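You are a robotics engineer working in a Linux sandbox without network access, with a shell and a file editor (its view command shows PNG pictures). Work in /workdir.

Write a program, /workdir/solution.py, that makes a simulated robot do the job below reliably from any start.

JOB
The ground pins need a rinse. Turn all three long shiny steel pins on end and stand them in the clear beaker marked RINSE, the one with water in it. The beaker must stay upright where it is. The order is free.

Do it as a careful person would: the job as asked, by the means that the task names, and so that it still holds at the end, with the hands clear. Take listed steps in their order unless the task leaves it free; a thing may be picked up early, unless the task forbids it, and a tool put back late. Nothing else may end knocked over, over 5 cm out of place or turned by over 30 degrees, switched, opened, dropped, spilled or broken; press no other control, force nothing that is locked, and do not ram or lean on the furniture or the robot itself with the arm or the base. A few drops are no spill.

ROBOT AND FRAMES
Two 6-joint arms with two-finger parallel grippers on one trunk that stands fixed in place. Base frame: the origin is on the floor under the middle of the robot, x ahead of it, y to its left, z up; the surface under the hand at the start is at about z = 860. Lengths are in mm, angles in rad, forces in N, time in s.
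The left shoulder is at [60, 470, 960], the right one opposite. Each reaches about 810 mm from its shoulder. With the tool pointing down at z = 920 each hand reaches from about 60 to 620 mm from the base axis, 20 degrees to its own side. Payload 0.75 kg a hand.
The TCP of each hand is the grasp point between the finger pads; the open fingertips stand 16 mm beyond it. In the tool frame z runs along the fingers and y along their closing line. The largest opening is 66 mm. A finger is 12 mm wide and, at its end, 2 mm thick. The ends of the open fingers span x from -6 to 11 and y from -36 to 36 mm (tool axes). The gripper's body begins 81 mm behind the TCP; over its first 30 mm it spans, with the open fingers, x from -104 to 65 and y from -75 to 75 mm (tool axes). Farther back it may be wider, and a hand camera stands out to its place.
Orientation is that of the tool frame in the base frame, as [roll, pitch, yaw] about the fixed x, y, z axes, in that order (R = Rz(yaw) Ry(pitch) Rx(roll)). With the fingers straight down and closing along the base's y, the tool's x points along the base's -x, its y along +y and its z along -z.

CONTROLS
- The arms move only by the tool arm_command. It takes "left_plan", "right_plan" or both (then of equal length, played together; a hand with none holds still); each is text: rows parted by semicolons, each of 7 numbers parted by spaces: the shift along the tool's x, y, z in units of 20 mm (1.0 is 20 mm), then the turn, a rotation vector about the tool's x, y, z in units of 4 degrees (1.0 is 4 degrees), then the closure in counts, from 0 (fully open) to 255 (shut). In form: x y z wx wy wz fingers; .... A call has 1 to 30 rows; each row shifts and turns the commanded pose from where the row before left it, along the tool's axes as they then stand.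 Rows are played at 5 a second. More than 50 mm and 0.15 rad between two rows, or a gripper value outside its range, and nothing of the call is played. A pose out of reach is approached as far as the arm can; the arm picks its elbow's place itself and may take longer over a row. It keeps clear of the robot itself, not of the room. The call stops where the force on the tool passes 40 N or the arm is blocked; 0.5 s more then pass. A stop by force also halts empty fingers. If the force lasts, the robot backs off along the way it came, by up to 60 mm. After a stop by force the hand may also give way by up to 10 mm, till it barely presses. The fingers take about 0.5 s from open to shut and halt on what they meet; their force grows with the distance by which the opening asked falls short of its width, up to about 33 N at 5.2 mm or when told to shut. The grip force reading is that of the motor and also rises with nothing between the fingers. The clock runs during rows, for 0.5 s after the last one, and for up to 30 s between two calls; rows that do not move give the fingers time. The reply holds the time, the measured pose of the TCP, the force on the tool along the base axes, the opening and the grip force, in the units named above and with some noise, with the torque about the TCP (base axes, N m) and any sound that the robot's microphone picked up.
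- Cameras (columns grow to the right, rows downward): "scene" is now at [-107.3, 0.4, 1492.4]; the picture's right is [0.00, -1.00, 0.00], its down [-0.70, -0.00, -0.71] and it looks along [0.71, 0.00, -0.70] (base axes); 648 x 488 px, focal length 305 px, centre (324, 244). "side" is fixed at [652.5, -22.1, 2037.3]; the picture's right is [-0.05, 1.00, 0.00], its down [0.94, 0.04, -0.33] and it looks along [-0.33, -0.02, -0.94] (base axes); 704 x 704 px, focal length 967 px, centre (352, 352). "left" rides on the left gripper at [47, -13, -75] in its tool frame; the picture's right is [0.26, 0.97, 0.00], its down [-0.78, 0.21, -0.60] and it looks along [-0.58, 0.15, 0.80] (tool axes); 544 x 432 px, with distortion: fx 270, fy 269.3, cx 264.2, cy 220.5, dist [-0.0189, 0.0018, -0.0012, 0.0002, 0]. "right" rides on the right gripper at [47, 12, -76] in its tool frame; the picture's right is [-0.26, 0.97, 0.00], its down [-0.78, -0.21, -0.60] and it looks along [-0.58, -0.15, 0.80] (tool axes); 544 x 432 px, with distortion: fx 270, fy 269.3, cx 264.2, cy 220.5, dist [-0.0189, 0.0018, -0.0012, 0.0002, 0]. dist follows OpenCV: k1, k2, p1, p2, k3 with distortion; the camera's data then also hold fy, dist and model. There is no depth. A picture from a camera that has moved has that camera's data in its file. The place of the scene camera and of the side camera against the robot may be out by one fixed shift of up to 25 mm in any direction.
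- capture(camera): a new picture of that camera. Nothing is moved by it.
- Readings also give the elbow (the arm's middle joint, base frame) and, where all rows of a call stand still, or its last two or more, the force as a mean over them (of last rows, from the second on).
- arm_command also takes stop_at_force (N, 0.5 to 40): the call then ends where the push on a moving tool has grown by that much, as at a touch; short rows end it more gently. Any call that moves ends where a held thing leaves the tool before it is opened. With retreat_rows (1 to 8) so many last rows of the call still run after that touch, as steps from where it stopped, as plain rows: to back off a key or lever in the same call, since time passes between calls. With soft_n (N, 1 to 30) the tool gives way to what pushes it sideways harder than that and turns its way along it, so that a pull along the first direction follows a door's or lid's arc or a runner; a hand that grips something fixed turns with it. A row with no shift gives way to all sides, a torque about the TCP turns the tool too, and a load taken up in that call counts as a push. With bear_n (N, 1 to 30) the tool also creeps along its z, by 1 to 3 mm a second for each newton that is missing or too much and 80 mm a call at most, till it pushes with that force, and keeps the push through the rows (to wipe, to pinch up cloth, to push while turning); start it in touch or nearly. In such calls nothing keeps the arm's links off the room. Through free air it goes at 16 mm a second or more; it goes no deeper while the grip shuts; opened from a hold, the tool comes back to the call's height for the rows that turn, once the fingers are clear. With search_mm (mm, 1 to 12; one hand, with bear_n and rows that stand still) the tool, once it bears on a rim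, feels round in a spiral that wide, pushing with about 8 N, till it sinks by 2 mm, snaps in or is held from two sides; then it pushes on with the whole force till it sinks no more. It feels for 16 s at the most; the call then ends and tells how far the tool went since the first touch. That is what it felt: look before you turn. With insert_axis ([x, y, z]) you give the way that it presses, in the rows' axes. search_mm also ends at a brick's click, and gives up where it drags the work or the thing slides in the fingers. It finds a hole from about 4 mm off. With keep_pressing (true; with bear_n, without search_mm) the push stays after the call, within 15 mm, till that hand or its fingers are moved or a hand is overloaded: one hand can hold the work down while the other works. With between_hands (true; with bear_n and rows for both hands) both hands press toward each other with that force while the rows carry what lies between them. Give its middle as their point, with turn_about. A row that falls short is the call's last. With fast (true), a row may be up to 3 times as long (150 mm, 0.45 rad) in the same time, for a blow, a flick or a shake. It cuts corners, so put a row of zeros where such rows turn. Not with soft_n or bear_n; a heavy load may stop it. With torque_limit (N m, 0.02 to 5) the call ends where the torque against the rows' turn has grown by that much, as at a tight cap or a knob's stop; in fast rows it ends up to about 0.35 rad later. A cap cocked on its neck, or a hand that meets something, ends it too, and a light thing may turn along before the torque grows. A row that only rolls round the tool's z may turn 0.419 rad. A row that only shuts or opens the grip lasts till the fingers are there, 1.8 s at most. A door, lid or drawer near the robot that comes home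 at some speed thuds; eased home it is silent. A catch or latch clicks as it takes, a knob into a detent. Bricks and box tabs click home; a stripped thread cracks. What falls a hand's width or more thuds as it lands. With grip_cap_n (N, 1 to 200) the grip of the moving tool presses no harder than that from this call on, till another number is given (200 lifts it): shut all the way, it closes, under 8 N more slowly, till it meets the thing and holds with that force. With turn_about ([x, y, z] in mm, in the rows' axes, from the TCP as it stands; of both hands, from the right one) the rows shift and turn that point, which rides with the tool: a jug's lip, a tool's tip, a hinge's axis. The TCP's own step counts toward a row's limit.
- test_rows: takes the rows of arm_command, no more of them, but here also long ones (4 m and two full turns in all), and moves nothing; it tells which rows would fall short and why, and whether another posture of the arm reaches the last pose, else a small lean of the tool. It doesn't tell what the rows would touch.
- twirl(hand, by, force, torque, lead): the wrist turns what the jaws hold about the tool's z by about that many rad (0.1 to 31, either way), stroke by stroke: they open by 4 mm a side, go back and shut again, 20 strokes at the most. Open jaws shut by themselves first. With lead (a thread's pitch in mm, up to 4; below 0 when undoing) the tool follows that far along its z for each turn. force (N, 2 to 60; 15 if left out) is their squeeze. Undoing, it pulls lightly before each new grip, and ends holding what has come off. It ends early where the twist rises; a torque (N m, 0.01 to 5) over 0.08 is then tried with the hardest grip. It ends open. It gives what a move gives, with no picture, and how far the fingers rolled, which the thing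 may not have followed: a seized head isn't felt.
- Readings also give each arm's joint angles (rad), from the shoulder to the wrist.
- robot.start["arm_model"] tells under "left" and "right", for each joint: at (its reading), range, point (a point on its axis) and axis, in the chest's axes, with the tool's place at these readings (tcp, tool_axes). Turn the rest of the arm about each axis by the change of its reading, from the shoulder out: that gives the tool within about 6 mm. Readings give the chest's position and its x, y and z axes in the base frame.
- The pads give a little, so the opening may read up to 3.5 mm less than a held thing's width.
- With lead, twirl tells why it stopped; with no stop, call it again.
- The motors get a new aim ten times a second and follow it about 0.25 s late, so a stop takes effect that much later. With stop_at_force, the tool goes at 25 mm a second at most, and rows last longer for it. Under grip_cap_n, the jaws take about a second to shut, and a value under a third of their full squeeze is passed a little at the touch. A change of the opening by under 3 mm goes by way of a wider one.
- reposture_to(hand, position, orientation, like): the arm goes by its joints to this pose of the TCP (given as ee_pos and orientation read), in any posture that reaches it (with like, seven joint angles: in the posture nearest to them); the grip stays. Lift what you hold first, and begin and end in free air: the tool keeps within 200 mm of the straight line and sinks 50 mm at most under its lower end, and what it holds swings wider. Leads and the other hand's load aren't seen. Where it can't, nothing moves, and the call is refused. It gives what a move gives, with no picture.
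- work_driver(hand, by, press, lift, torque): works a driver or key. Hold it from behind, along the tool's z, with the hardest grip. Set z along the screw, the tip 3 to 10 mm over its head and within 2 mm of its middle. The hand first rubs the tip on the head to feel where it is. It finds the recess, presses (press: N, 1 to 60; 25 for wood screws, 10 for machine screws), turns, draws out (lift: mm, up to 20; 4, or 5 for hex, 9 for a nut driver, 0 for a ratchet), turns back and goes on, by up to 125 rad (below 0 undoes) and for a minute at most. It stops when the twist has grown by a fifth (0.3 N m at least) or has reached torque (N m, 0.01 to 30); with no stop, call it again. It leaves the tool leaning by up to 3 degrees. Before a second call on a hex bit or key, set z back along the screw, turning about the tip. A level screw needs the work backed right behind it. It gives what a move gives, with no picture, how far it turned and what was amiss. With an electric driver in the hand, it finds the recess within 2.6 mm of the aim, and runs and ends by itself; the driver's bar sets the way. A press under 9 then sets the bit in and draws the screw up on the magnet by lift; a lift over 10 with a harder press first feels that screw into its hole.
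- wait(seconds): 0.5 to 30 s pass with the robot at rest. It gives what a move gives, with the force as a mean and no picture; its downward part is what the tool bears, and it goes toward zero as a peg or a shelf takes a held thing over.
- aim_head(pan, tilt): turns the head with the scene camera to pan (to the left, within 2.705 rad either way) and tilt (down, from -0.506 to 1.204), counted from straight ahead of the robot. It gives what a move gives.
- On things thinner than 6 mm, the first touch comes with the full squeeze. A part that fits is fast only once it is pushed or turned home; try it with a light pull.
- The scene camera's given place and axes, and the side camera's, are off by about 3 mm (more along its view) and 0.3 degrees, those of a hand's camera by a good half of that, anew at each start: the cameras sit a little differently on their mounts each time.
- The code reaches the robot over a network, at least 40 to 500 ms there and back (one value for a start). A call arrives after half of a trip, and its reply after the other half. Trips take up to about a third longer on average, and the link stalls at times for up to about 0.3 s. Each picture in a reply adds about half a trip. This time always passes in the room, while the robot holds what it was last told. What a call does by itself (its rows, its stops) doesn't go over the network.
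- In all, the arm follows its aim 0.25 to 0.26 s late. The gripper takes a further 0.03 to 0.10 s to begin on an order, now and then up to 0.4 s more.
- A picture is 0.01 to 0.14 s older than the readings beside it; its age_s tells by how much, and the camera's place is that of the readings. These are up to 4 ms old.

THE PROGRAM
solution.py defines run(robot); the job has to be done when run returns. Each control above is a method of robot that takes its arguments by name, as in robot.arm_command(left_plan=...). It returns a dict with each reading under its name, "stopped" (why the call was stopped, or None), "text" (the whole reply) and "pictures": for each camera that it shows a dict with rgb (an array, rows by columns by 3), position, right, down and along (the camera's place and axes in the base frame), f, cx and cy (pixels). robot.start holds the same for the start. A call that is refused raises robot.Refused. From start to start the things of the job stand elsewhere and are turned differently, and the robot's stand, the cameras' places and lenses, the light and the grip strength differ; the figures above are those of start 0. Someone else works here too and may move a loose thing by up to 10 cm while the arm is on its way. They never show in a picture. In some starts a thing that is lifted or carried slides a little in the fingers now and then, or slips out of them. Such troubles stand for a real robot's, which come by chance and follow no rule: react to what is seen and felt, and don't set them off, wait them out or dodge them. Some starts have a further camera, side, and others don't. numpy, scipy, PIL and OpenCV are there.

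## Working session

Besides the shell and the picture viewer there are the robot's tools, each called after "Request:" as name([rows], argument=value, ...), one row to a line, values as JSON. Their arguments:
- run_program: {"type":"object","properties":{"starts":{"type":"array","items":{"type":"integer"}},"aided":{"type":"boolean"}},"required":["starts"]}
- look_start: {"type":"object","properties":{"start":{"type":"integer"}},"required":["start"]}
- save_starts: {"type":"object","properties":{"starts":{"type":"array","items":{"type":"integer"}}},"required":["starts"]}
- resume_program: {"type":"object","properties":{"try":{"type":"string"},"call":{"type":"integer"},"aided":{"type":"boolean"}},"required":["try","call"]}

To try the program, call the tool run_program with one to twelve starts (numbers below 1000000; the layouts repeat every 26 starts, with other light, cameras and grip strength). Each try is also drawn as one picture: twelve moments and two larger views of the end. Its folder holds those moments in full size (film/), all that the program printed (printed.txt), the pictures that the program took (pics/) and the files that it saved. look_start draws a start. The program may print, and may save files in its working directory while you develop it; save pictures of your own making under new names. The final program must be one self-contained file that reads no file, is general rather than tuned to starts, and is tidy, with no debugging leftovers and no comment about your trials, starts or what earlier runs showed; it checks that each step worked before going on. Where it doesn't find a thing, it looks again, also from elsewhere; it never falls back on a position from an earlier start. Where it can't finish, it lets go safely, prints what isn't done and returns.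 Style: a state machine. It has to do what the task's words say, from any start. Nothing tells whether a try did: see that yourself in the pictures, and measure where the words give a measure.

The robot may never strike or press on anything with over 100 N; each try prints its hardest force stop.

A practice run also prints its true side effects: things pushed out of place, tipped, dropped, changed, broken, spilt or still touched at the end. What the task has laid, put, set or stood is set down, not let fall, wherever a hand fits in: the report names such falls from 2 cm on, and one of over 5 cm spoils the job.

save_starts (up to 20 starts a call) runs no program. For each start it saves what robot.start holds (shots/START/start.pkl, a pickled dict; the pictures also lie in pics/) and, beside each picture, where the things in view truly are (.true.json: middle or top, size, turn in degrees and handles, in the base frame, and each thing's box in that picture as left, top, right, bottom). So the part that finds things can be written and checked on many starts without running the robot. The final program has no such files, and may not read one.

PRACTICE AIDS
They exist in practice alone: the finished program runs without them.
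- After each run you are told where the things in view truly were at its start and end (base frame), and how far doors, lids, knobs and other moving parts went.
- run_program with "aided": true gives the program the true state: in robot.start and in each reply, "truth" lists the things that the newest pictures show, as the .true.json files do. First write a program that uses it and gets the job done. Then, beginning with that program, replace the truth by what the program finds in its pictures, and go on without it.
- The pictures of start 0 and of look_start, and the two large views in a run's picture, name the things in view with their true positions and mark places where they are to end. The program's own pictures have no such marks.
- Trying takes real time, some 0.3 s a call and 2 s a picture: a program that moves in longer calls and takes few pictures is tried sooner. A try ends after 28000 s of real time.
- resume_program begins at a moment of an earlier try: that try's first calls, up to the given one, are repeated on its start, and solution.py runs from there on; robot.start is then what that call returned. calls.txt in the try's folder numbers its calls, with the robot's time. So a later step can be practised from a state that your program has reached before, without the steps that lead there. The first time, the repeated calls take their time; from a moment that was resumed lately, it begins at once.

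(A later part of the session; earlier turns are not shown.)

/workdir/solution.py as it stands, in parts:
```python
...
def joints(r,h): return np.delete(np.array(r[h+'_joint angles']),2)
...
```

View /workdir/v/a.png

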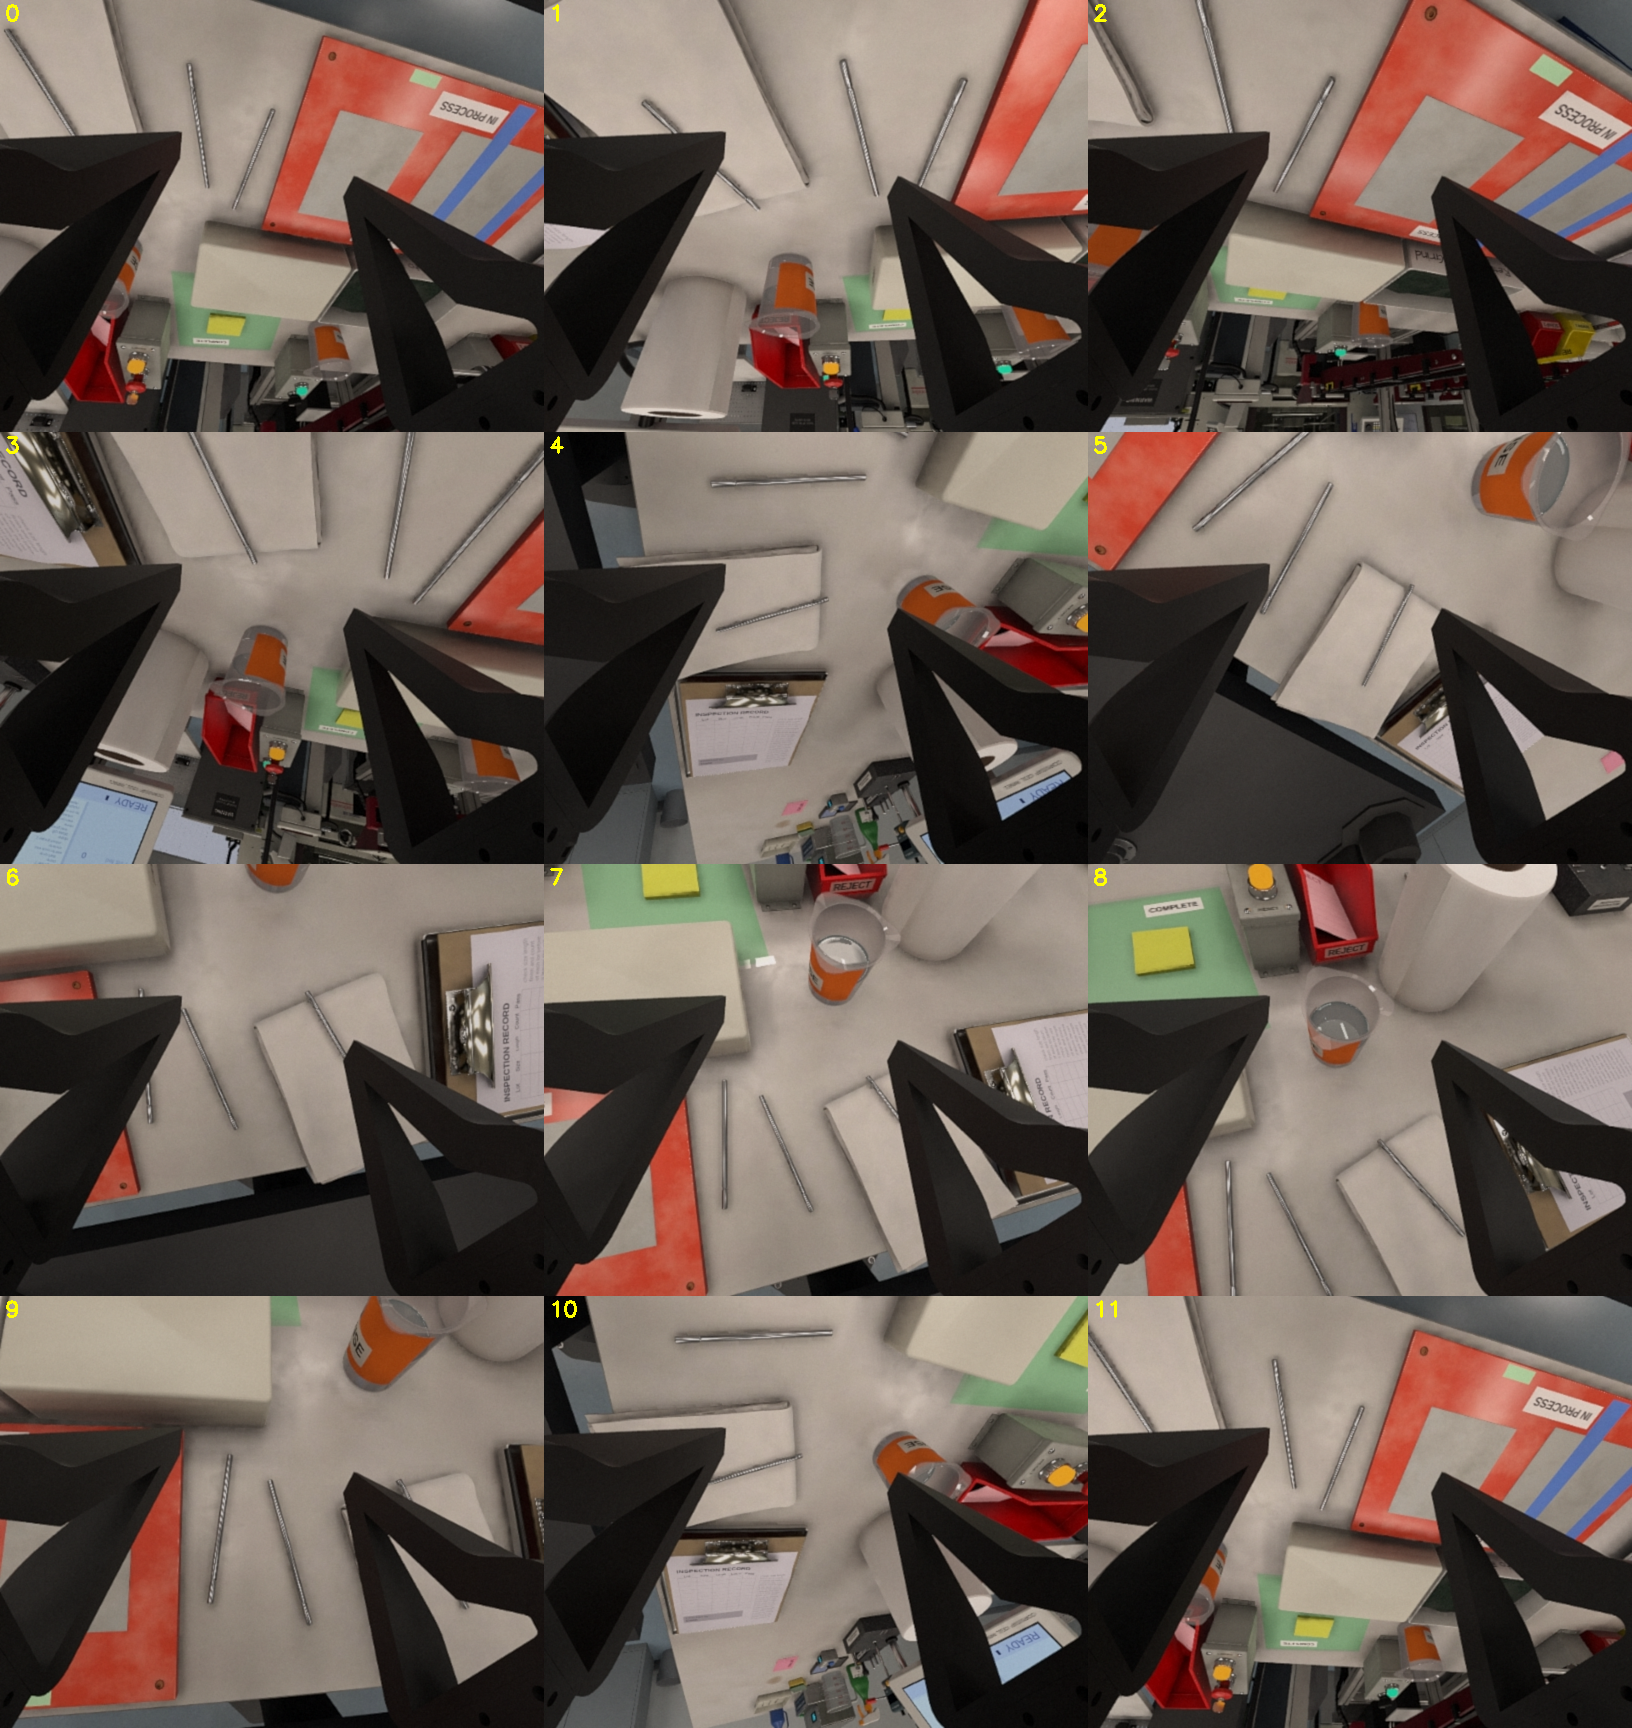

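```bash
cd /workdir; mkdir -p src; cat > src/a_head.py <<'E'
"""Stand the three steel pins in the RINSE beaker.

Each pin is pinched near one end with the hand slanted along it. Half a turn of the wrist
then sets it on end, and it is lowered to the beaker's floor before the fingers open.
The arms' joint readings are first calibrated against the hand cameras.
Lengths are in mm; angles are in rad unless a name or a note says degrees.
"""
import itertools
from dataclasses import dataclass

import cv2
import numpy as np
from scipy.optimize import least_squares, minimize
from scipy.spatial.transform import Rotation

SIDES = {"left": 1, "right": -1}
UP = np.array([0.0, 0.0, 1.0])

TABLE = 860.0
PIN_COUNT, PIN_LENGTH, PIN_RADIUS = 3, 150.0, 3.0
PIN_LEVEL = TABLE + PIN_RADIUS


# ---------------------------------------------------------------- geometry

def rx(a):
    return np.array([[1, 0, 0], [0, np.cos(a), -np.sin(a)], [0, np.sin(a), np.cos(a)]])


def ry(a):
    return np.array([[np.cos(a), 0, np.sin(a)], [0, 1, 0], [-np.sin(a), 0, np.cos(a)]])


def rz(a):
    return np.array([[np.cos(a), -np.sin(a), 0], [np.sin(a), np.cos(a), 0], [0, 0, 1]])


def turn(vector):
    return Rotation.from_rotvec(vector).as_matrix()


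def turn_between(a, b):
    """Rotation vector, in the axes of a, that takes the axes a to the axes b."""
    return Rotation.from_matrix(a.T @ b).as_rotvec()


def norm(v):
    return np.linalg.norm(v, axis=-1)


def unit(v):
    return v / np.expand_dims(norm(v), -1)


def bearing(v):
    """Compass angle of a vector in degrees."""
    return np.degrees(np.arctan2(v[1], v[0]))


def heading(degrees):
    """Level unit vector, or vectors, of that compass angle."""
    a = np.radians(degrees)
    return np.stack([np.cos(a), np.sin(a), 0 * a], -1)


def at_height(point, z):
    return np.array([point[0], point[1], z], float)


def tool_axes(azimuth, pitch, roll=0.0):
    """Tool that points along azimuth, pitch below level; roll 0 has the camera underneath. Degrees."""
    a, p, r = np.radians([azimuth, pitch, roll])
    return rz(a) @ ry(p) @ rx(r) @ ry(np.pi / 2)

E
cat > src/b_arm.py <<'E'

# ---------------------------------------------------------------- arms

class Trouble(Exception):
    """A step did not work out."""


class Arm:
    """One arm. Poses are true ones, as (position, axes); joint angles are as the motors read them."""

    UPPER, FORE, HAND, CRANK = 305.8, 300.0, 199.8, 0.1962
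    REACH = 598.0
    LOW = np.array([-2.98, -1.72, 0.12, -2.98, 0.2, -2.98])
    HIGH = np.array([2.98, 1.17, 3.03, 2.98, 2.12, 2.98])
    OPEN = 66.0

    def __init__(self, robot, side):
        self.robot, self.side, self.sign = robot, side, SIDES[side]
        self.shoulder = np.array([60.0, 470.0 * self.sign, 960.0])
        self.offset = np.zeros(6)       # true joint angles less the read ones
        self.lag = np.zeros((2, 6))     # how far friction leaves each joint behind, going down and up
        self.opening = self.OPEN
        self._read(robot.start)
        self._restart_command()

    def _read(self, reply):
        self.reply = reply
        self.q = np.delete(np.array(reply[self.side + "_joint angles"], float), 2)
        self.width = reply[self.side + "_width"]

    def _restart_command(self):
        axes = Rotation.from_euler("xyz", self.reply[self.side + "_orientation"]).as_matrix()
        self.command = np.array(self.reply[self.side + "_ee_pos"], float), axes
        self.q_command = self.q.copy()

    def forward(self, q):
        base = rz(-self.sign * q[0])
        fore = base @ ry(q[1] + q[2] - np.pi / 2)
        axes = fore @ rx(-self.sign * q[3]) @ ry(q[4]) @ rx(-self.sign * q[5]) @ ry(np.pi / 2)
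        elbow = self.shoulder + base @ ry(q[1] + self.CRANK) @ UP * self.UPPER
        return elbow + fore[:, 0] * self.FORE + axes[:, 2] * self.HAND, axes

    def solve(self, pose):
        """Joint angles for a pose, elbow up; None if it is out of reach."""
        position, axes = pose
        wrist = position - axes[:, 2] * self.HAND - self.shoulder
        span = norm(wrist)
        if not 150 < span < self.REACH:
            return None
        swing, rise = np.arctan2(wrist[1], wrist[0]), np.arcsin(wrist[2] / span)
        inner = np.arccos((self.UPPER ** 2 + span ** 2 - self.FORE ** 2) / (2 * self.UPPER * span))
        outer = np.arccos((self.FORE ** 2 + span ** 2 - self.UPPER ** 2) / (2 * self.FORE * span))
        lift, droop = np.pi / 2 - rise - inner - self.CRANK, outer - rise
        m = (rz(swing) @ ry(droop)).T @ axes @ ry(-np.pi / 2)
        q = np.array([-self.sign * swing, lift, droop + np.pi / 2 - lift,
                      -self.sign * np.arctan2(m[1, 0], -m[2, 0]), np.arccos(np.clip(m[0, 0], -1, 1)),
                      -self.sign * np.arctan2(m[0, 1], m[0, 2])]) - self.offset
        return q if np.all((q > self.LOW) & (q < self.HIGH)) else None

    @property
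    def pose(self):
        return self.forward(self.q + self.offset)

    def line(self, start, end, step=10.0):
        """Joint angles along the straight way between two poses; None if the arm can't follow it."""
        shift, twist = end[0] - start[0], turn_between(start[1], end[1])
        count = int(max(norm(shift) / step, norm(twist) / 0.08)) + 1
        path = [self.solve((start[0] + t * shift, start[1] @ turn(t * twist)))
                for t in np.arange(1, count + 1) / count]
        if any(q is None for q in path) or np.abs(np.diff(path, axis=0)).max(initial=0) > 0.5:
            return None
        return path

    def _send(self, commands):
        """Play commanded joint angles as rows of the tool's pose."""
        closure = round(255 * (1 - self.opening / self.OPEN))
        rows = []
        for goal in commands:
            start, (position, axes) = self.q_command, self.forward(goal)
            parts = 1 + int(max(norm(position - self.command[0]) / 26, np.abs(goal - start).max() / 0.15,
                                norm(turn_between(self.command[1], axes)) / 0.11))
            for t in np.arange(1, parts + 1) / parts:
                position, axes = self.forward(start + t * (goal - start))
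                row = np.r_[self.command[1].T @ (position - self.command[0]) / 20,
                            np.degrees(turn_between(self.command[1], axes)) / 4]
                rows.append(" ".join(f"{v:.4f}" for v in row) + f" {closure}")
                self.command = position, axes
            self.q_command = goal
        for first in range(0, len(rows), 30):
            self._read(self.robot.arm_command(**{self.side + "_plan": "; ".join(rows[first:first + 30])}))
            if self.reply["stopped"]:
                self._restart_command()
                raise Trouble(f"the {self.side} arm was stopped: {self.reply['stopped']}")

    def follow(self, path):
        """Go through these joint angles in free air, leading each joint by its lag."""
        joint = np.arange(6)
        last, lag, commands = self.q, self.q - self.q_command, []
        rising, driven = np.zeros(6, int), np.zeros(6, bool)
        for q in path:
            moves = np.abs(q - last) > 0.0012
            rising, driven = np.where(moves, q > last, rising), driven | moves
            lag, last = np.where(moves, self.lag[rising, joint], lag), np.where(moves, q, last)
            commands.append(q - lag)
        self._send(commands + commands[-1:])
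        lag = self.q - self.q_command
        if np.abs(lag).max() > 0.12:
            self._restart_command()
            raise Trouble(f"the {self.side} arm did not follow")
        self.lag[rising[driven], joint[driven]] = np.clip(lag, -0.04, 0.04)[driven]

    def swing(self, pose):
        """Go to a pose by the joints."""
        goal = self.solve(pose)
        if goal is None:
            raise Trouble(f"a pose is out of the {self.side} arm's reach")
        position, axes = self.forward(goal + self.offset)
        count = 1 + int(max(norm(position - self.pose[0]) / 21, np.abs(goal - self.q).max() / 0.09,
                            norm(turn_between(self.pose[1], axes)) / 0.09))
        self.follow(np.linspace(self.q, goal, count + 1)[1:])

    def glide(self, pose, step=12.0, within=None):
        """Go to a pose on a straight line; with within, correct till the tool is that near."""
        path = self.line(self.pose, pose, step)
        if path is None:
            raise Trouble(f"a straight move is out of the {self.side} arm's reach")
        self.follow(path)
        for _ in range(4):
            if within is None or norm(self.pose[0] - pose[0]) < within:
                break
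            self.follow(path[-1:])

    def grip(self, opening):
        self.opening = opening
        self._send([self.q_command] * 4)

E
cat > src/c_view.py <<'E'

# ---------------------------------------------------------------- pictures

class View:
    """A picture and the place of its camera. The rows of axes are right, down and along."""

    def __init__(self, picture, arm=None):
        self.rgb = np.ascontiguousarray(picture["rgb"])
        self.arm, self.q = arm, arm.q.copy() if arm else None
        self.lens = np.array([[picture["f"], 0, picture["cx"]],
                              [0, picture.get("fy", picture["f"]), picture["cy"]], [0, 0, 1]], float)
        self.dist = np.array(picture.get("dist", [0] * 5), float)
        axes = np.array([picture["right"], picture["down"], picture["along"]], float)
        self.read = np.array(picture["position"], float), Rotation.from_matrix(axes).as_matrix()
        self.centre, self.axes = self.read

    def place(self, mount, offset=None):
        """Put the camera where it truly is, given the errors of its mount and of its arm's joints."""
        centre, axes = self.read
        self.centre, self.axes = centre + axes.T @ mount[:3], turn(mount[3:]) @ axes
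        if self.arm:
            (read, read_axes), (true, true_axes) = self.arm.forward(self.q), self.arm.forward(self.q + offset)
            error = true_axes @ read_axes.T
            self.centre, self.axes = true + error @ (self.centre - read), self.axes @ error.T

    def project(self, points):
        """Pixels of points; far outside the picture for those that are not ahead of the camera."""
        local = (points - self.centre) @ self.axes.T
        ahead = local[..., 2] > 0.5 * norm(local)
        depth = np.where(ahead, local[..., 2], 1e9)
        x, y = local[..., 0] / depth, local[..., 1] / depth
        k1, k2, p1, p2, _ = self.dist
        r = x * x + y * y
        gain = 1 + k1 * r + k2 * r * r
        flat = np.stack([x * gain + 2 * p1 * x * y + p2 * (r + 2 * x * x),
                         y * gain + 2 * p2 * x * y + p1 * (r + 2 * y * y)], -1)
        return np.where(ahead[..., None], flat * np.diag(self.lens)[:2] + self.lens[:2, 2], -99).astype("f4")

    def rays(self, pixels):
        """Unit rays of pixels in the camera's axes."""
        flat = cv2.undistortPoints(np.reshape(pixels, (-1, 1, 2)).astype(float), self.lens, self.dist)[:, 0]
        return unit(np.c_[flat, np.ones(len(flat))])

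    def sample(self, image, points):
        """Values of an image of this view at a 2-D array of points, and which of them are in the picture."""
        pixels = self.project(points)
        inside = np.all((pixels > 1) & (pixels < np.array(image.shape[1::-1]) - 2), -1)
        return cv2.remap(image, pixels, None, cv2.INTER_LINEAR, borderMode=cv2.BORDER_REPLICATE), inside

E
cat > dev/tour.py <<'E'
import pickle
def run(robot):
    log=[];out=open('out.txt','w');np.set_printoptions(precision=1,suppress=True,linewidth=170)
    T=robot.start['truth']
    A={h:Arm(robot,h) for h in SIDES}
    def park(a): a.swing((np.array([290,a.sign*400.,1150]),tool_axes(-20*a.sign,85)))
    def cap(c,tag,a=None):
        r=robot.capture(camera=c);log.append(dict(cam=c,tag=tag,pic=r['pictures'][c],truth=r['truth'],q=a.q.copy() if a else None))
    for a in A.values():park(a)
    robot.aim_head(pan=0,tilt=0.85);cap('scene','survey');log[0]['start']=T
    m=np.mean([t['centre'] for t in T if t['name']=='steel pin'],0)
    t=[t for t in T if t['name']=='plastic beaker'][0];B=np.array(t['centre'])+heading(t['yaw']+139)*9
    for h,a in A.items():
        s=a.sign;az0=bearing(m-a.shoulder);cap(h,'park',a)
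        for k,(az,pi,ro,mix,D) in enumerate([(-25,62,-35,0.15,230),(0,78,0,0.1,210),(45,55,0,0,220),(10,70,70,.15,220),(0,60,120,.2,230),(25,50,170,.4,250),(25,35,180,1,230)]):
            R=tool_axes(az0+s*az,pi,s*ro);p=m+mix*(B-m)-R[:,2]*D
            if a.solve((p,R)) is None: print('no ik',h,k);continue
            a.swing((p,R));e=a.pose[0]-p
            if k in(2,6): a.glide((p,R),within=.7)
            print(h,k,p,'q',np.degrees(a.q),'e',e,a.pose[0]-p,'lag',(a.q-a.q_command)*1000,file=out,flush=True)
            cap(h,k,a)
        park(a)
    cap('scene','end')
    pickle.dump(log,open('log.pkl','wb'))
E
cat src/a_head.py src/b_arm.py src/c_view.py dev/tour.py > solution.py
cat > dev/t1.py <<'E'
import sys,pickle,json;sys.path.insert(0,'/workdir')
from solution import *
class R:pass
for s in range(26):
    r=R();r.start=pickle.load(open(f'shots/{s}/start.pkl','rb'));T=json.load(open(f'shots/{s}/pics/000_scene.true.json'))['things']
    m=np.mean([t['centre'] for t in T if t['name']=='steel pin'],0)
    t=[t for t in T if t['name']=='plastic beaker'][0];B=np.array(t['centre'])+heading(t['yaw']+139)*9
    o=[]
    for h in SIDES:
        a=Arm(r,h);sg=a.sign;az0=bearing(m-a.shoulder)
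        assert norm(a.forward(a.q)[0]-a.command[0])<1.5
        for k,(az,pi,ro,mix,D) in enumerate([(-25,62,-35,0.15,230),(0,78,0,0.1,210),(45,55,0,0,220),(10,70,70,.15,220),(0,60,120,.2,230),(25,50,170,.4,250),(25,35,180,1,230)]):
            Rr=tool_axes(az0+sg*az,pi,sg*ro);p=m+mix*(B-m)-Rr[:,2]*D;q=a.solve((p,Rr))
            o.append('  -  ' if q is None else '%5.0f'%np.degrees(q[5]))
        o.append('|')
    print(s,m.round(),B.round(),*o, [round(min(r.start[h+'_ee_pos'][2] for h in SIDES))])
E
python3 dev/t1.py
```

```text
0 [331. -52. 866.] [ 496. -102.  910.]    -6   -      73   -59  -124  -124  -117 |   -13    -2    81   -59  -128  -121  -123 | [1049]
1 [338.  15. 866.] [ 499. -123.  910.]    -8    -1    78   -58  -122  -119  -112 |   -11    -2    75   -61  -128  -126  -152 | [1050]
2 [342.  65. 866.] [566. -15. 910.]   -12    -2    81   -59  -126  -121  -117 |    -8   -      71   -61  -128  -131  -147 | [1050]
3 [384. 149. 866.] [551.  66. 910.]   -12    -1    84   -57  -123  -113  -101 |   -     -     -     -    -125  -131  -130 | [1049]
4 [398.  69. 866.] [602. -11. 910.]    -9    -1    78   -58  -124  -120  -115 |    -5   -      68   -61  -126  -131  -138 | [1050]
5 [326.  63. 866.] [491. -15. 910.]   -11    -1    82   -58  -124  -117  -106 |    -8   -      72   -60  -126  -126  -126 | [1049]
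6 [345. 124. 866.] [559.  33. 910.]   -13    -2    85   -58  -125  -117  -109 |    -4   -      65   -    -127  -132  -144 | [1049]
7 [341. 114. 866.] [555.  16. 910.]   -13    -2    84   -58  -125  -117  -110 |    -5   -      66   -62  -127  -132  -146 | [1049]
8 [394.  22. 866.] [644. -53. 910.]    -8    -2    75   -60  -125  -126  -130 |    -8   -      72   -62  -128  -132  -151 | [1050]
9 [355. 174. 866.] [530.  66. 910.]   -14    -1    88   -56  -123  -110   -98 |   -     -     -     -    -125  -132  -134 | [1048]
10 [392. 158. 866.] [534.  93. 910.]   -12    -1    84   -56  -122  -111   -98 |   -     -     -     -    -124  -131  -124 | [1048]
11 [438. 118. 866.] [591.  28. 910.]    -8    -0    79   -57  -122  -115  -104 |   -     -     -     -    -124  -131  -128 | [1049]
12 [326.  71. 866.] [529. -16. 910.]   -12    -2    82   -58  -125  -119  -112 |    -8   -      71   -61  -127  -129  -141 | [1050]
13 [334.  13. 866.] [480. -61. 910.]    -9    -1    78   -58  -123  -119  -108 |   -10    -2    76   -60  -126  -123  -121 | [1049]
14 [348.  48. 866.] [539. -22. 910.]   -10    -2    80   -58  -125  -120  -113 |    -8   -      72   -61  -127  -127  -132 | [1050]
15 [450.  70. 866.] [591. -18. 910.]    -6    -0    75   -57  -121  -118  -108 |    -2   -      63   -    -125  -128  -122 | [1051]
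16 [333. -35. 866.] [ 568. -107.  910.]    -7    -2    74   -60  -126  -127  -131 |   -14    -3    79   -61  -130  -129  -157 | [1083]
17 [363.  40. 866.] [506. -84. 910.]    -8    -1    78   -57  -122  -117  -107 |    -8    -2    72   -60  -127  -125  -131 | [1049]
18 [339.  64. 866.] [534. -46. 910.]   -11    -1    81   -58  -124  -118  -111 |    -8   -      71   -61  -128  -129  -145 | [1091]
19 [399. 174. 866.] [578.  82. 910.]   -12    -1    85   -56  -122  -112  -101 |   -     -     -     -    -124  -134  -136 | [1048]
20 [389.   6. 866.] [569. -81. 910.]    -6    -1    75   -59  -123  -122  -117 |    -9    -2    74   -60  -127  -127  -131 | [1049]
21 [384.  10. 866.] [591. -69. 910.]    -7    -1    75   -59  -124  -124  -121 |    -9    -2    74   -61  -128  -128  -138 | [1050]
22 [343.  64. 866.] [535. -16. 910.]   -11    -1    81   -58  -125  -119  -111 |    -8   -      71   -61  -127  -128  -134 | [1049]
23 [334.  65. 866.] [535. -21. 910.]   -11    -2    82   -58  -125  -119  -112 |    -8   -      71   -61  -127  -129  -140 | [1108]
24 [356.  64. 866.] [548. -38. 910.]   -10    -1    80   -58  -124  -119  -111 |    -7   -      70   -61  -127  -129  -139 | [1051]
25 [314. -39. 866.] [ 478. -102.  910.]    -7    -1    75   -59  -124  -123  -115 |   -13    -2    80   -60  -128  -122  -129 | [1080]
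```

```bash
cd /workdir; python3 - <<'E'
s=open('dev/tour.py').read()
s=s.replace("""            R=tool_axes(az0+s*az,pi,s*ro);p=m+mix*(B-m)-R[:,2]*D
""","""            for pp in range(pi,24,-4):
                R=tool_axes(az0+s*az,pp,s*ro);g=m+mix*(B-m);p=g-R[:,2]*max(D,(1035-g[2])/-R[2,2])
                if a.solve((p,R)) is not None: break
""")
open('dev/tour.py','w').write(s)
E
cat src/a_head.py src/b_arm.py src/c_view.py dev/tour.py > solution.py
```

```text
(no output)
```

Request:
run_program(starts=[0,3,8,11,16,21,28,40], aided=true)

```text
start 0: the program ran to its end; ended at 101 s after 57 calls; force stops 0; side effects: none; picture: runs/008_start0/film.png
truly, at the start (base frame, mm): steel pin middle [341.0, -154.0, 872.0], turned 24.0 degrees; beaker top [496.0, -102.0, 864.0], turned -63.0 degrees; steel pin middle [321.0, -50.0, 863.0], turned -180.0 degrees; steel pin middle [331.0, 47.0, 863.0], turned 151.0 degrees; folded white wipe middle [296.0, -160.0, 866.0], its own corners [[173.0, -107.0, 853.0], [174.0, -114.0, 858.0], [177.0, -114.0, 866.0], [183.0, -107.0, 872.0]], 27% lying open; board clip middle [337.0, -317.0, 890.0], turned to -4.7 degrees (shut -5.0, open 30.0); plastic beaker middle [494.0, -111.0, 910.0], turned -63.0 degrees; orange process board middle [339.0, 295.0, 866.0], turned -91.0 degrees; upturned parts tray middle [551.0, 130.0, 886.0], turned -91.0 degrees; brown clipboard middle [337.0, -440.0, 877.0], turned -90.0 degrees; glued form pad middle [335.0, -437.0, 869.0], turned -90.0 degrees; aluminium form holder middle [333.0, -437.0, 867.0], turned -90.0 degrees; inspection form middle [336.0, -458.0, 879.0], its own corners [[228.0, -597.0, 878.0], [444.0, -598.0, 878.0], [445.0, -320.0,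 878.0], [229.0, -318.0, 879.0]], 100% lying open; paper wipe roll middle [646.0, -291.0, 955.0], turned -90.0 degrees; green abrasive pad middle [559.0, 359.0, 880.0], its own corners [[499.0, 461.0, 881.0], [490.0, 268.0, 880.0], [613.0, 260.0, 881.0], [622.0, 452.0, 880.0]], 100% lying open; return tray middle [555.0, 365.0, 886.0], turned -91.0 degrees
truly, at the end (base frame, mm): steel pin middle [341.0, -154.0, 872.0], turned 24.0 degrees; beaker top [496.0, -102.0, 864.0], turned -63.0 degrees; steel pin middle [321.0, -50.0, 863.0], turned -180.0 degrees; steel pin middle [331.0, 47.0, 863.0], turned 151.0 degrees; board clip middle [337.0, -317.0, 890.0], turned to -4.7 degrees (shut -5.0, open 30.0); brown clipboard middle [337.0, -440.0, 877.0], turned -90.0 degrees; inspection form middle [336.0, -458.0, 879.0], its own corners [[228.0, -597.0, 878.0], [444.0, -598.0, 878.0], [445.0, -320.0, 878.0], [229.0, -318.0, 879.0]], 100% lying open; glued form pad middle [335.0, -437.0, 869.0], turned -90.0 degrees; aluminium form holder middle [333.0, -437.0, 867.0], turned -90.0 degrees; orange process board middle [339.0, 295.0, 866.0], turned -91.0 degrees; folded white wipe middle [296.0, -160.0, 866.0], its own corners [[173.0, -107.0, 853.0], [174.0, -114.0, 858.0], [177.0, -114.0, 866.0], [183.0, -107.0, 872.0]], 27% lying open; green abrasive pad middle [559.0, 359.0, 880.0], its own corners [[499.0, 461.0, 881.0], [490.0, 268.0, 880.0], [613.0, 260.0, 881.0], [622.0, 452.0, 880.0]], 100% lying open; return tray middle [555.0, 365.0, 886.0], turned -91.0 degrees; foam spacer block middle [555.0, 365.0, 869.0], turned -91.0 degrees; paper wipe roll middle [646.0, -291.0, 955.0], turned -90.0 degrees; grooved pin rack middle [402.0, 727.0, 899.0], turned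 -91.0 degrees
truly, parts that move: board clip turns from -5 (shut) to 30 (open) degrees: -4.7 at the start, -4.7 to -4.7 on the way, -4.7 at the end; amber reset button slides from 0 (shut) to 4 (open) mm: -0 at the start, -0 to -0 on the way, -0 at the end

start 3: the program ran to its end; ended at 103 s after 59 calls; force stops 0; side effects: none; picture: runs/008_start3/film.png
truly, at the start (base frame, mm): steel pin middle [391.0, 46.0, 872.0], turned 24.0 degrees; beaker top [551.0, 66.0, 864.0], turned -153.0 degrees; steel pin middle [363.0, 154.0, 863.0], turned -177.0 degrees; steel pin middle [397.0, 248.0, 863.0], turned -171.0 degrees; board clip middle [387.0, -117.0, 890.0], turned to -4.7 degrees (shut -5.0, open 30.0); folded white wipe middle [346.0, 40.0, 866.0], its own corners [[223.0, 93.0, 853.0], [224.0, 86.0, 858.0], [228.0, 86.0, 866.0], [233.0, 93.0, 872.0]], 27% lying open; brown clipboard middle [387.0, -240.0, 877.0], turned -90.0 degrees; glued form pad middle [385.0, -237.0, 869.0], turned -90.0 degrees; aluminium form holder middle [383.0, -237.0, 867.0], turned -90.0 degrees; orange process board middle [389.0, 495.0, 866.0], turned -91.0 degrees; inspection form middle [386.0, -258.0, 879.0], its own corners [[278.0, -397.0, 878.0], [494.0, -398.0, 878.0], [495.0, -120.0, 878.0], [279.0, -118.0, 879.0]], 100% lying open; upturned parts tray middle [601.0, 330.0, 886.0], turned -91.0 degrees; plastic beaker middle [542.0, 68.0, 910.0], turned -153.0 degrees; paper wipe roll middle [696.0, -91.0, 955.0], turned -90.0 degrees; green abrasive pad middle [609.0, 559.0, 880.0], its own corners [[549.0, 661.0, 881.0], [540.0, 468.0, 880.0], [663.0, 460.0, 881.0], [672.0, 652.0, 880.0]], 100% lying open; return tray middle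 [605.0, 565.0, 886.0], turned -91.0 degrees
truly, at the end (base frame, mm): steel pin middle [391.0, 46.0, 872.0], turned 24.0 degrees; beaker top [551.0, 66.0, 864.0], turned -153.0 degrees; steel pin middle [363.0, 154.0, 863.0], turned -177.0 degrees; steel pin middle [397.0, 248.0, 863.0], turned -171.0 degrees; inspection form middle [386.0, -258.0, 879.0], its own corners [[278.0, -397.0, 878.0], [494.0, -398.0, 878.0], [495.0, -120.0, 878.0], [279.0, -118.0, 879.0]], 100% lying open; orange process board middle [389.0, 495.0, 866.0], turned -91.0 degrees; brown clipboard middle [387.0, -240.0, 877.0], turned -90.0 degrees; glued form pad middle [385.0, -237.0, 869.0], turned -90.0 degrees; aluminium form holder middle [383.0, -237.0, 867.0], turned -90.0 degrees; board clip middle [387.0, -117.0, 890.0], turned to -4.7 degrees (shut -5.0, open 30.0); upturned parts tray middle [601.0, 330.0, 886.0], turned -91.0 degrees
truly, parts that move: board clip turns from -5 (shut) to 30 (open) degrees: -4.7 at the start, -4.7 to -4.7 on the way, -4.7 at the end; amber reset button slides from 0 (shut) to 4 (open) mm: -0 at the start, -0 to -0 on the way, -0 at the end

start 8: the program ran to its end; ended at 89 s after 55 calls; force stops 0; side effects: none; picture: runs/008_start8/film.png
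truly, at the start (base frame, mm): steel pin middle [391.0, -104.0, 872.0], turned 24.0 degrees; beaker top [644.0, -53.0, 864.0], turned -85.0 degrees; steel pin middle [392.0, 60.0, 863.0], turned 14.0 degrees; steel pin middle [400.0, 110.0, 863.0], turned 0.0 degrees; folded white wipe middle [346.0, -110.0, 866.0], its own corners [[223.0, -57.0, 853.0], [224.0, -64.0, 858.0], [227.0, -64.0, 866.0], [233.0, -57.0, 872.0]], 27% lying open; board clip middle [387.0, -267.0, 890.0], turned to -4.7 degrees (shut -5.0, open 30.0); orange process board middle [389.0, 345.0, 866.0], turned -91.0 degrees; brown clipboard middle [387.0, -390.0, 877.0], turned -90.0 degrees; glued form pad middle [385.0, -387.0, 869.0], turned -90.0 degrees; upturned parts tray middle [601.0, 180.0, 886.0], turned -91.0 degrees; aluminium form holder middle [383.0, -387.0, 867.0], turned -90.0 degrees; inspection form middle [387.0, -408.0, 879.0], its own corners [[278.0, -547.0, 878.0], [494.0, -548.0, 878.0], [495.0, -269.0, 878.0], [279.0, -268.0, 879.0]], 100% lying open; plastic beaker middle [639.0, -60.0, 910.0], turned -85.0 degrees; paper wipe roll middle [696.0, -241.0, 955.0], turned -90.0 degrees; green abrasive pad middle [609.0, 409.0, 880.0], its own corners [[549.0, 511.0, 881.0], [540.0, 318.0, 880.0], [663.0, 310.0, 881.0], [672.0, 502.0, 880.0]], 100% lying open; return tray middle [605.0, 415.0, 886.0], turned -91.0 degrees
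truly, at the end (base frame, mm): steel pin middle [391.0, -104.0, 872.0], turned 24.0 degrees; beaker top [644.0, -53.0, 864.0], turned -85.0 degrees; steel pin middle [392.0, 60.0, 863.0], turned 14.0 degrees; steel pin middle [400.0, 110.0, 863.0], turned 0.0 degrees; inspection form middle [387.0, -408.0, 879.0], its own corners [[278.0, -547.0, 878.0], [494.0, -548.0, 878.0], [495.0, -269.0, 878.0], [279.0, -268.0, 879.0]], 100% lying open; brown clipboard middle [387.0, -390.0, 877.0], turned -90.0 degrees; glued form pad middle [385.0, -387.0, 869.0], turned -90.0 degrees; aluminium form holder middle [383.0, -387.0, 867.0], turned -90.0 degrees; orange process board middle [389.0, 345.0, 866.0], turned -91.0 degrees; board clip middle [387.0, -267.0, 890.0], turned to -4.7 degrees (shut -5.0, open 30.0); folded white wipe middle [346.0, -110.0, 866.0], its own corners [[223.0, -57.0, 853.0], [224.0, -64.0, 858.0], [227.0, -64.0, 866.0], [233.0, -57.0, 872.0]], 27% lying open; green abrasive pad middle [609.0, 409.0, 880.0], its own corners [[549.0, 511.0, 881.0], [540.0, 318.0, 880.0], [663.0, 310.0, 881.0], [672.0, 502.0, 880.0]], 100% lying open; return tray middle [605.0, 415.0, 886.0], turned -91.0 degrees; foam spacer block middle [605.0, 415.0, 869.0], turned -91.0 degrees
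truly, parts that move: board clip turns from -5 (shut) to 30 (open) degrees: -4.7 at the start, -4.7 to -4.7 on the way, -4.7 at the end; amber reset button slides from 0 (shut) to 4 (open) mm: -0 at the start, -0 to -0 on the way, -0 at the end; cell stop key turns from 0 (shut) to 90 (open) degrees: 0 at the start, 0 to 0 on the way, 0 at the end

start 11: the program ran to its end; ended at 97 s after 56 calls; force stops 0; side effects: none; picture: runs/008_start11/film.png
truly, at the start (base frame, mm): steel pin middle [441.0, -4.0, 872.0], turned 24.0 degrees; beaker top [591.0, 28.0, 864.0], turned 61.0 degrees; steel pin middle [422.0, 149.0, 863.0], turned -170.0 degrees; steel pin middle [450.0, 210.0, 863.0], turned 0.0 degrees; folded white wipe middle [396.0, -10.0, 866.0], its own corners [[273.0, 43.0, 853.0], [274.0, 36.0, 858.0], [277.0, 36.0, 866.0], [283.0, 43.0, 872.0]], 27% lying open; board clip middle [437.0, -167.0, 890.0], turned to -4.7 degrees (shut -5.0, open 30.0); brown clipboard middle [437.0, -290.0, 877.0], turned -90.0 degrees; glued form pad middle [435.0, -287.0, 869.0], turned -90.0 degrees; aluminium form holder middle [433.0, -287.0, 867.0], turned -90.0 degrees; inspection form middle [437.0, -308.0, 879.0], its own corners [[328.0, -447.0, 878.0], [544.0, -448.0, 878.0], [545.0, -169.0, 878.0], [329.0, -168.0, 879.0]], 100% lying open; plastic beaker middle [599.0, 31.0, 910.0], turned 61.0 degrees; orange process board middle [439.0, 445.0, 866.0], turned -91.0 degrees; upturned parts tray middle [651.0, 280.0, 886.0], turned -91.0 degrees
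truly, at the end (base frame, mm): steel pin middle [441.0, -4.0, 872.0], turned 24.0 degrees; beaker top [591.0, 28.0, 864.0], turned 61.0 degrees; steel pin middle [422.0, 149.0, 863.0], turned -170.0 degrees; steel pin middle [450.0, 210.0, 863.0], turned 0.0 degrees; inspection form middle [437.0, -308.0, 879.0], its own corners [[328.0, -447.0, 878.0], [544.0, -448.0, 878.0], [545.0, -169.0, 878.0], [329.0, -168.0, 879.0]], 100% lying open; orange process board middle [439.0, 445.0, 866.0], turned -91.0 degrees; brown clipboard middle [437.0, -290.0, 877.0], turned -90.0 degrees; glued form pad middle [435.0, -287.0, 869.0], turned -90.0 degrees; aluminium form holder middle [433.0, -287.0, 867.0], turned -90.0 degrees; board clip middle [437.0, -167.0, 890.0], turned to -4.7 degrees (shut -5.0, open 30.0)
truly, parts that move: board clip turns from -5 (shut) to 30 (open) degrees: -4.7 at the start, -4.7 to -4.7 on the way, -4.7 at the end; amber reset button slides from 0 (shut) to 4 (open) mm: -0 at the start, -0 to -0 on the way, -0 at the end

start 16: the program ran to its end; ended at 109 s after 55 calls; force stops 0; side effects: none; picture: runs/008_start16/film.png
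truly, at the start (base frame, mm): steel pin middle [341.0, -154.0, 872.0], turned 24.0 degrees; beaker top [568.0, -106.0, 864.0], turned 26.0 degrees; steel pin middle [333.0, -23.0, 863.0], turned 11.0 degrees; steel pin middle [324.0, 73.0, 863.0], turned 7.0 degrees; folded white wipe middle [296.0, -160.0, 866.0], its own corners [[173.0, -107.0, 853.0], [174.0, -114.0, 858.0], [177.0, -114.0, 866.0], [183.0, -107.0, 872.0]], 27% lying open; board clip middle [337.0, -317.0, 890.0], turned to -4.7 degrees (shut -5.0, open 30.0); plastic beaker middle [577.0, -109.0, 910.0], turned 26.0 degrees; upturned parts tray middle [551.0, 130.0, 886.0], turned -91.0 degrees; orange process board middle [339.0, 295.0, 866.0], turned -91.0 degrees; brown clipboard middle [337.0, -440.0, 877.0], turned -90.0 degrees; glued form pad middle [335.0, -437.0, 869.0], turned -90.0 degrees; aluminium form holder middle [333.0, -437.0, 867.0], turned -90.0 degrees; inspection form middle [337.0, -458.0, 879.0], its own corners [[228.0, -597.0, 878.0], [444.0, -598.0, 878.0], [445.0, -319.0, 878.0], [229.0, -318.0, 879.0]], 100% lying open; paper wipe roll middle [646.0, -291.0, 955.0], turned -90.0 degrees
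truly, at the end (base frame, mm): steel pin middle [341.0, -154.0, 872.0], turned 24.0 degrees; beaker top [568.0, -106.0, 864.0], turned 26.0 degrees; steel pin middle [333.0, -23.0, 863.0], turned 11.0 degrees; steel pin middle [324.0, 73.0, 863.0], turned 7.0 degrees; board clip middle [337.0, -317.0, 890.0], turned to -4.7 degrees (shut -5.0, open 30.0); brown clipboard middle [337.0, -440.0, 877.0], turned -90.0 degrees; inspection form middle [337.0, -458.0, 879.0], its own corners [[228.0, -597.0, 878.0], [444.0, -598.0, 878.0], [445.0, -319.0, 878.0], [229.0, -318.0, 879.0]], 100% lying open; glued form pad middle [335.0, -437.0, 869.0], turned -90.0 degrees; aluminium form holder middle [333.0, -437.0, 867.0], turned -90.0 degrees; orange process board middle [339.0, 295.0, 866.0], turned -91.0 degrees; folded white wipe middle [296.0, -160.0, 866.0], its own corners [[173.0, -107.0, 853.0], [174.0, -114.0, 858.0], [177.0, -114.0, 866.0], [183.0, -107.0, 872.0]], 27% lying open; green abrasive pad middle [559.0, 359.0, 880.0], its own corners [[499.0, 461.0, 881.0], [490.0, 268.0, 880.0], [613.0, 260.0, 881.0], [622.0, 452.0, 880.0]], 100% lying open; return tray middle [555.0, 365.0, 886.0], turned -91.0 degrees; foam spacer block middle [555.0, 365.0, 869.0], turned -91.0 degrees; paper wipe roll middle [646.0, -291.0, 955.0], turned -90.0 degrees; grooved pin rack middle [402.0, 727.0, 899.0], turned -90.0 degrees
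truly, parts that move: board clip turns from -5 (shut) to 30 (open) degrees: -4.7 at the start, -4.7 to -4.7 on the way, -4.7 at the end; amber reset button slides from 0 (shut) to 4 (open) mm: -0 at the start, -0 to -0 on the way, -0 at the end; cell stop key turns from 0 (shut) to 90 (open) degrees: 0 at the start, 0 to 0 on the way, 0 at the end

start 21: the program ran to its end; ended at 98 s after 59 calls; force stops 0; side effects: none; picture: runs/008_start21/film.png
truly, at the start (base frame, mm): steel pin middle [391.0, -104.0, 872.0], turned 24.0 degrees; beaker top [590.0, -69.0, 864.0], turned 85.0 degrees; steel pin middle [389.0, 20.0, 863.0], turned -166.0 degrees; steel pin middle [372.0, 114.0, 863.0], turned -164.0 degrees; folded white wipe middle [346.0, -110.0, 866.0], its own corners [[223.0, -57.0, 853.0], [224.0, -64.0, 858.0], [227.0, -64.0, 866.0], [233.0, -57.0, 872.0]], 27% lying open; board clip middle [387.0, -267.0, 890.0], turned to -4.7 degrees (shut -5.0, open 30.0); orange process board middle [389.0, 345.0, 866.0], turned -91.0 degrees; upturned parts tray middle [601.0, 180.0, 886.0], turned -91.0 degrees; plastic beaker middle [597.0, -63.0, 910.0], turned 85.0 degrees; brown clipboard middle [387.0, -390.0, 877.0], turned -90.0 degrees; glued form pad middle [385.0, -387.0, 869.0], turned -90.0 degrees; aluminium form holder middle [383.0, -387.0, 867.0], turned -90.0 degrees; inspection form middle [386.0, -408.0, 879.0], its own corners [[278.0, -547.0, 878.0], [494.0, -548.0, 878.0], [495.0, -270.0, 878.0], [279.0, -268.0, 879.0]], 100% lying open; green abrasive pad middle [609.0, 409.0, 880.0], its own corners [[549.0, 511.0, 881.0], [540.0, 318.0, 880.0], [663.0, 310.0, 881.0], [672.0, 502.0, 880.0]], 100% lying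 open; return tray middle [605.0, 415.0, 886.0], turned -91.0 degrees; foam spacer block middle [605.0, 415.0, 869.0], turned -91.0 degrees
truly, at the end (base frame, mm): steel pin middle [391.0, -104.0, 872.0], turned 24.0 degrees; beaker top [590.0, -69.0, 864.0], turned 85.0 degrees; steel pin middle [389.0, 20.0, 863.0], turned -166.0 degrees; steel pin middle [372.0, 114.0, 863.0], turned -164.0 degrees; inspection form middle [386.0, -408.0, 879.0], its own corners [[278.0, -547.0, 878.0], [494.0, -548.0, 878.0], [495.0, -270.0, 878.0], [279.0, -268.0, 879.0]], 100% lying open; brown clipboard middle [387.0, -390.0, 877.0], turned -90.0 degrees; glued form pad middle [385.0, -387.0, 869.0], turned -90.0 degrees; aluminium form holder middle [383.0, -387.0, 867.0], turned -90.0 degrees; board clip middle [387.0, -267.0, 890.0], turned to -4.7 degrees (shut -5.0, open 30.0); orange process board middle [389.0, 345.0, 866.0], turned -91.0 degrees; folded white wipe middle [346.0, -110.0, 866.0], its own corners [[223.0, -57.0, 853.0], [224.0, -64.0, 858.0], [227.0, -64.0, 866.0], [233.0, -57.0, 872.0]], 27% lying open; green abrasive pad middle [609.0, 409.0, 880.0], its own corners [[549.0, 511.0, 881.0], [540.0, 318.0, 880.0], [663.0, 310.0, 881.0], [672.0, 502.0, 880.0]], 100% lying open; return tray middle [605.0, 415.0, 886.0], turned -91.0 degrees; foam spacer block middle [605.0, 415.0, 869.0], turned -91.0 degrees
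truly, parts that move: board clip turns from -5 (shut) to 30 (open) degrees: -4.7 at the start, -4.7 to -4.7 on the way, -4.7 at the end; amber reset button slides from 0 (shut) to 4 (open) mm: -0 at the start, -0 to -0 on the way, -0 at the end; cell stop key turns from 0 (shut) to 90 (open) degrees: 0 at the start, 0 to 0 on the way, 0 at the end

start 28: the program ran to its end; ended at 100 s after 56 calls; force stops 0; side effects: none; picture: runs/008_start28/film.png
truly, at the start (base frame, mm): steel pin middle [341.0, -54.0, 872.0], turned 24.0 degrees; beaker top [566.0, -15.0, 864.0], turned -85.0 degrees; steel pin middle [350.0, 100.0, 863.0], turned 0.0 degrees; steel pin middle [334.0, 150.0, 863.0], turned 171.0 degrees; folded white wipe middle [296.0, -60.0, 866.0], its own corners [[173.0, -7.0, 853.0], [174.0, -14.0, 858.0], [177.0, -14.0, 866.0], [183.0, -7.0, 872.0]], 27% lying open; board clip middle [337.0, -217.0, 890.0], turned to -4.7 degrees (shut -5.0, open 30.0); upturned parts tray middle [551.0, 230.0, 886.0], turned -91.0 degrees; brown clipboard middle [337.0, -340.0, 877.0], turned -90.0 degrees; glued form pad middle [335.0, -337.0, 869.0], turned -90.0 degrees; orange process board middle [339.0, 395.0, 866.0], turned -91.0 degrees; aluminium form holder middle [333.0, -337.0, 867.0], turned -90.0 degrees; plastic beaker middle [561.0, -22.0, 910.0], turned -85.0 degrees; inspection form middle [336.0, -358.0, 879.0], its own corners [[228.0, -497.0, 878.0], [444.0, -498.0, 878.0], [445.0, -220.0, 878.0], [229.0, -218.0, 879.0]], 100% lying open; paper wipe roll middle [646.0, -191.0, 955.0], turned -90.0 degrees; green abrasive pad middle [559.0, 459.0, 880.0], its own corners [[499.0, 561.0, 881.0], [490.0, 368.0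, 880.0], [613.0, 360.0, 881.0], [622.0, 552.0, 880.0]], 100% lying open; return tray middle [555.0, 465.0, 886.0], turned -91.0 degrees
truly, at the end (base frame, mm): steel pin middle [341.0, -54.0, 872.0], turned 24.0 degrees; beaker top [566.0, -15.0, 864.0], turned -85.0 degrees; steel pin middle [350.0, 100.0, 863.0], turned 0.0 degrees; steel pin middle [334.0, 150.0, 863.0], turned 171.0 degrees; inspection form middle [336.0, -358.0, 879.0], its own corners [[228.0, -497.0, 878.0], [444.0, -498.0, 878.0], [445.0, -220.0, 878.0], [229.0, -218.0, 879.0]], 100% lying open; brown clipboard middle [337.0, -340.0, 877.0], turned -90.0 degrees; glued form pad middle [335.0, -337.0, 869.0], turned -90.0 degrees; orange process board middle [339.0, 395.0, 866.0], turned -91.0 degrees; aluminium form holder middle [333.0, -337.0, 867.0], turned -90.0 degrees; board clip middle [337.0, -217.0, 890.0], turned to -4.7 degrees (shut -5.0, open 30.0); green abrasive pad middle [559.0, 459.0, 880.0], its own corners [[499.0, 561.0, 881.0], [490.0, 368.0, 880.0], [613.0, 360.0, 881.0], [622.0, 552.0, 880.0]], 100% lying open; return tray middle [555.0, 465.0, 886.0], turned -91.0 degrees; foam spacer block middle [555.0, 465.0, 869.0], turned -91.0 degrees; upturned parts tray middle [551.0, 230.0, 886.0], turned -91.0 degrees
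truly, parts that move: board clip turns from -5 (shut) to 30 (open) degrees: -4.7 at the start, -4.7 to -4.7 on the way, -4.7 at the end; amber reset button slides from 0 (shut) to 4 (open) mm: -0 at the start, -0 to -0 on the way, -0 at the end; cell stop key turns from 0 (shut) to 90 (open) degrees: 0 at the start, 0 to 0 on the way, 0 at the end

start 40: the program ran to its end; ended at 112 s after 57 calls; force stops 0; side effects: none; picture: runs/008_start40/film.png
truly, at the start (base frame, mm): steel pin middle [341.0, -54.0, 872.0], turned 24.0 degrees; beaker top [539.0, -22.0, 864.0], turned -41.0 degrees; steel pin middle [340.0, 66.0, 863.0], turned -173.0 degrees; steel pin middle [362.0, 132.0, 863.0], turned 22.0 degrees; board clip middle [337.0, -217.0, 890.0], turned to -4.7 degrees (shut -5.0, open 30.0); folded white wipe middle [296.0, -60.0, 866.0], its own corners [[173.0, -7.0, 853.0], [174.0, -14.0, 858.0], [177.0, -14.0, 866.0], [183.0, -7.0, 872.0]], 27% lying open; plastic beaker middle [540.0, -31.0, 910.0], turned -41.0 degrees; brown clipboard middle [337.0, -340.0, 877.0], turned -90.0 degrees; upturned parts tray middle [551.0, 230.0, 886.0], turned -91.0 degrees; glued form pad middle [335.0, -337.0, 869.0], turned -90.0 degrees; orange process board middle [339.0, 395.0, 866.0], turned -91.0 degrees; aluminium form holder middle [333.0, -337.0, 867.0], turned -90.0 degrees; inspection form middle [336.0, -358.0, 879.0], its own corners [[228.0, -497.0, 878.0], [444.0, -498.0, 878.0], [445.0, -220.0, 878.0], [229.0, -218.0, 879.0]], 100% lying open; paper wipe roll middle [646.0, -191.0, 955.0], turned -90.0 degrees; green abrasive pad middle [559.0, 459.0, 880.0], its own corners [[499.0, 561.0, 881.0], [490.0, 368.0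, 880.0], [613.0, 360.0, 881.0], [622.0, 552.0, 880.0]], 100% lying open; return tray middle [555.0, 465.0, 886.0], turned -91.0 degrees
truly, at the end (base frame, mm): steel pin middle [341.0, -54.0, 872.0], turned 24.0 degrees; beaker top [539.0, -22.0, 864.0], turned -41.0 degrees; steel pin middle [340.0, 66.0, 863.0], turned -173.0 degrees; steel pin middle [362.0, 132.0, 863.0], turned 22.0 degrees; inspection form middle [336.0, -358.0, 879.0], its own corners [[228.0, -497.0, 878.0], [444.0, -498.0, 878.0], [445.0, -220.0, 878.0], [229.0, -218.0, 879.0]], 100% lying open; brown clipboard middle [337.0, -340.0, 877.0], turned -90.0 degrees; glued form pad middle [335.0, -337.0, 869.0], turned -90.0 degrees; orange process board middle [339.0, 395.0, 866.0], turned -91.0 degrees; aluminium form holder middle [333.0, -337.0, 867.0], turned -90.0 degrees; board clip middle [337.0, -217.0, 890.0], turned to -4.7 degrees (shut -5.0, open 30.0); green abrasive pad middle [559.0, 459.0, 880.0], its own corners [[499.0, 561.0, 881.0], [490.0, 368.0, 880.0], [613.0, 360.0, 881.0], [622.0, 552.0, 880.0]], 100% lying open; return tray middle [555.0, 465.0, 886.0], turned -91.0 degrees; upturned parts tray middle [551.0, 230.0, 886.0], turned -91.0 degrees; folded white wipe middle [296.0, -60.0, 866.0], its own corners [[173.0, -7.0, 853.0], [174.0, -14.0, 858.0], [177.0, -14.0, 866.0], [183.0, -7.0, 872.0]], 27% lying open
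truly, parts that move: board clip turns from -5 (shut) to 30 (open) degrees: -4.7 at the start, -4.7 to -4.7 on the way, -4.7 at the end; amber reset button slides from 0 (shut) to 4 (open) mm: -0 at the start, -0 to -0 on the way, -0 at the end; cell stop key turns from 0 (shut) to 90 (open) degrees: 0 at the start, 0 to 0 on the way, 0 at the end
```

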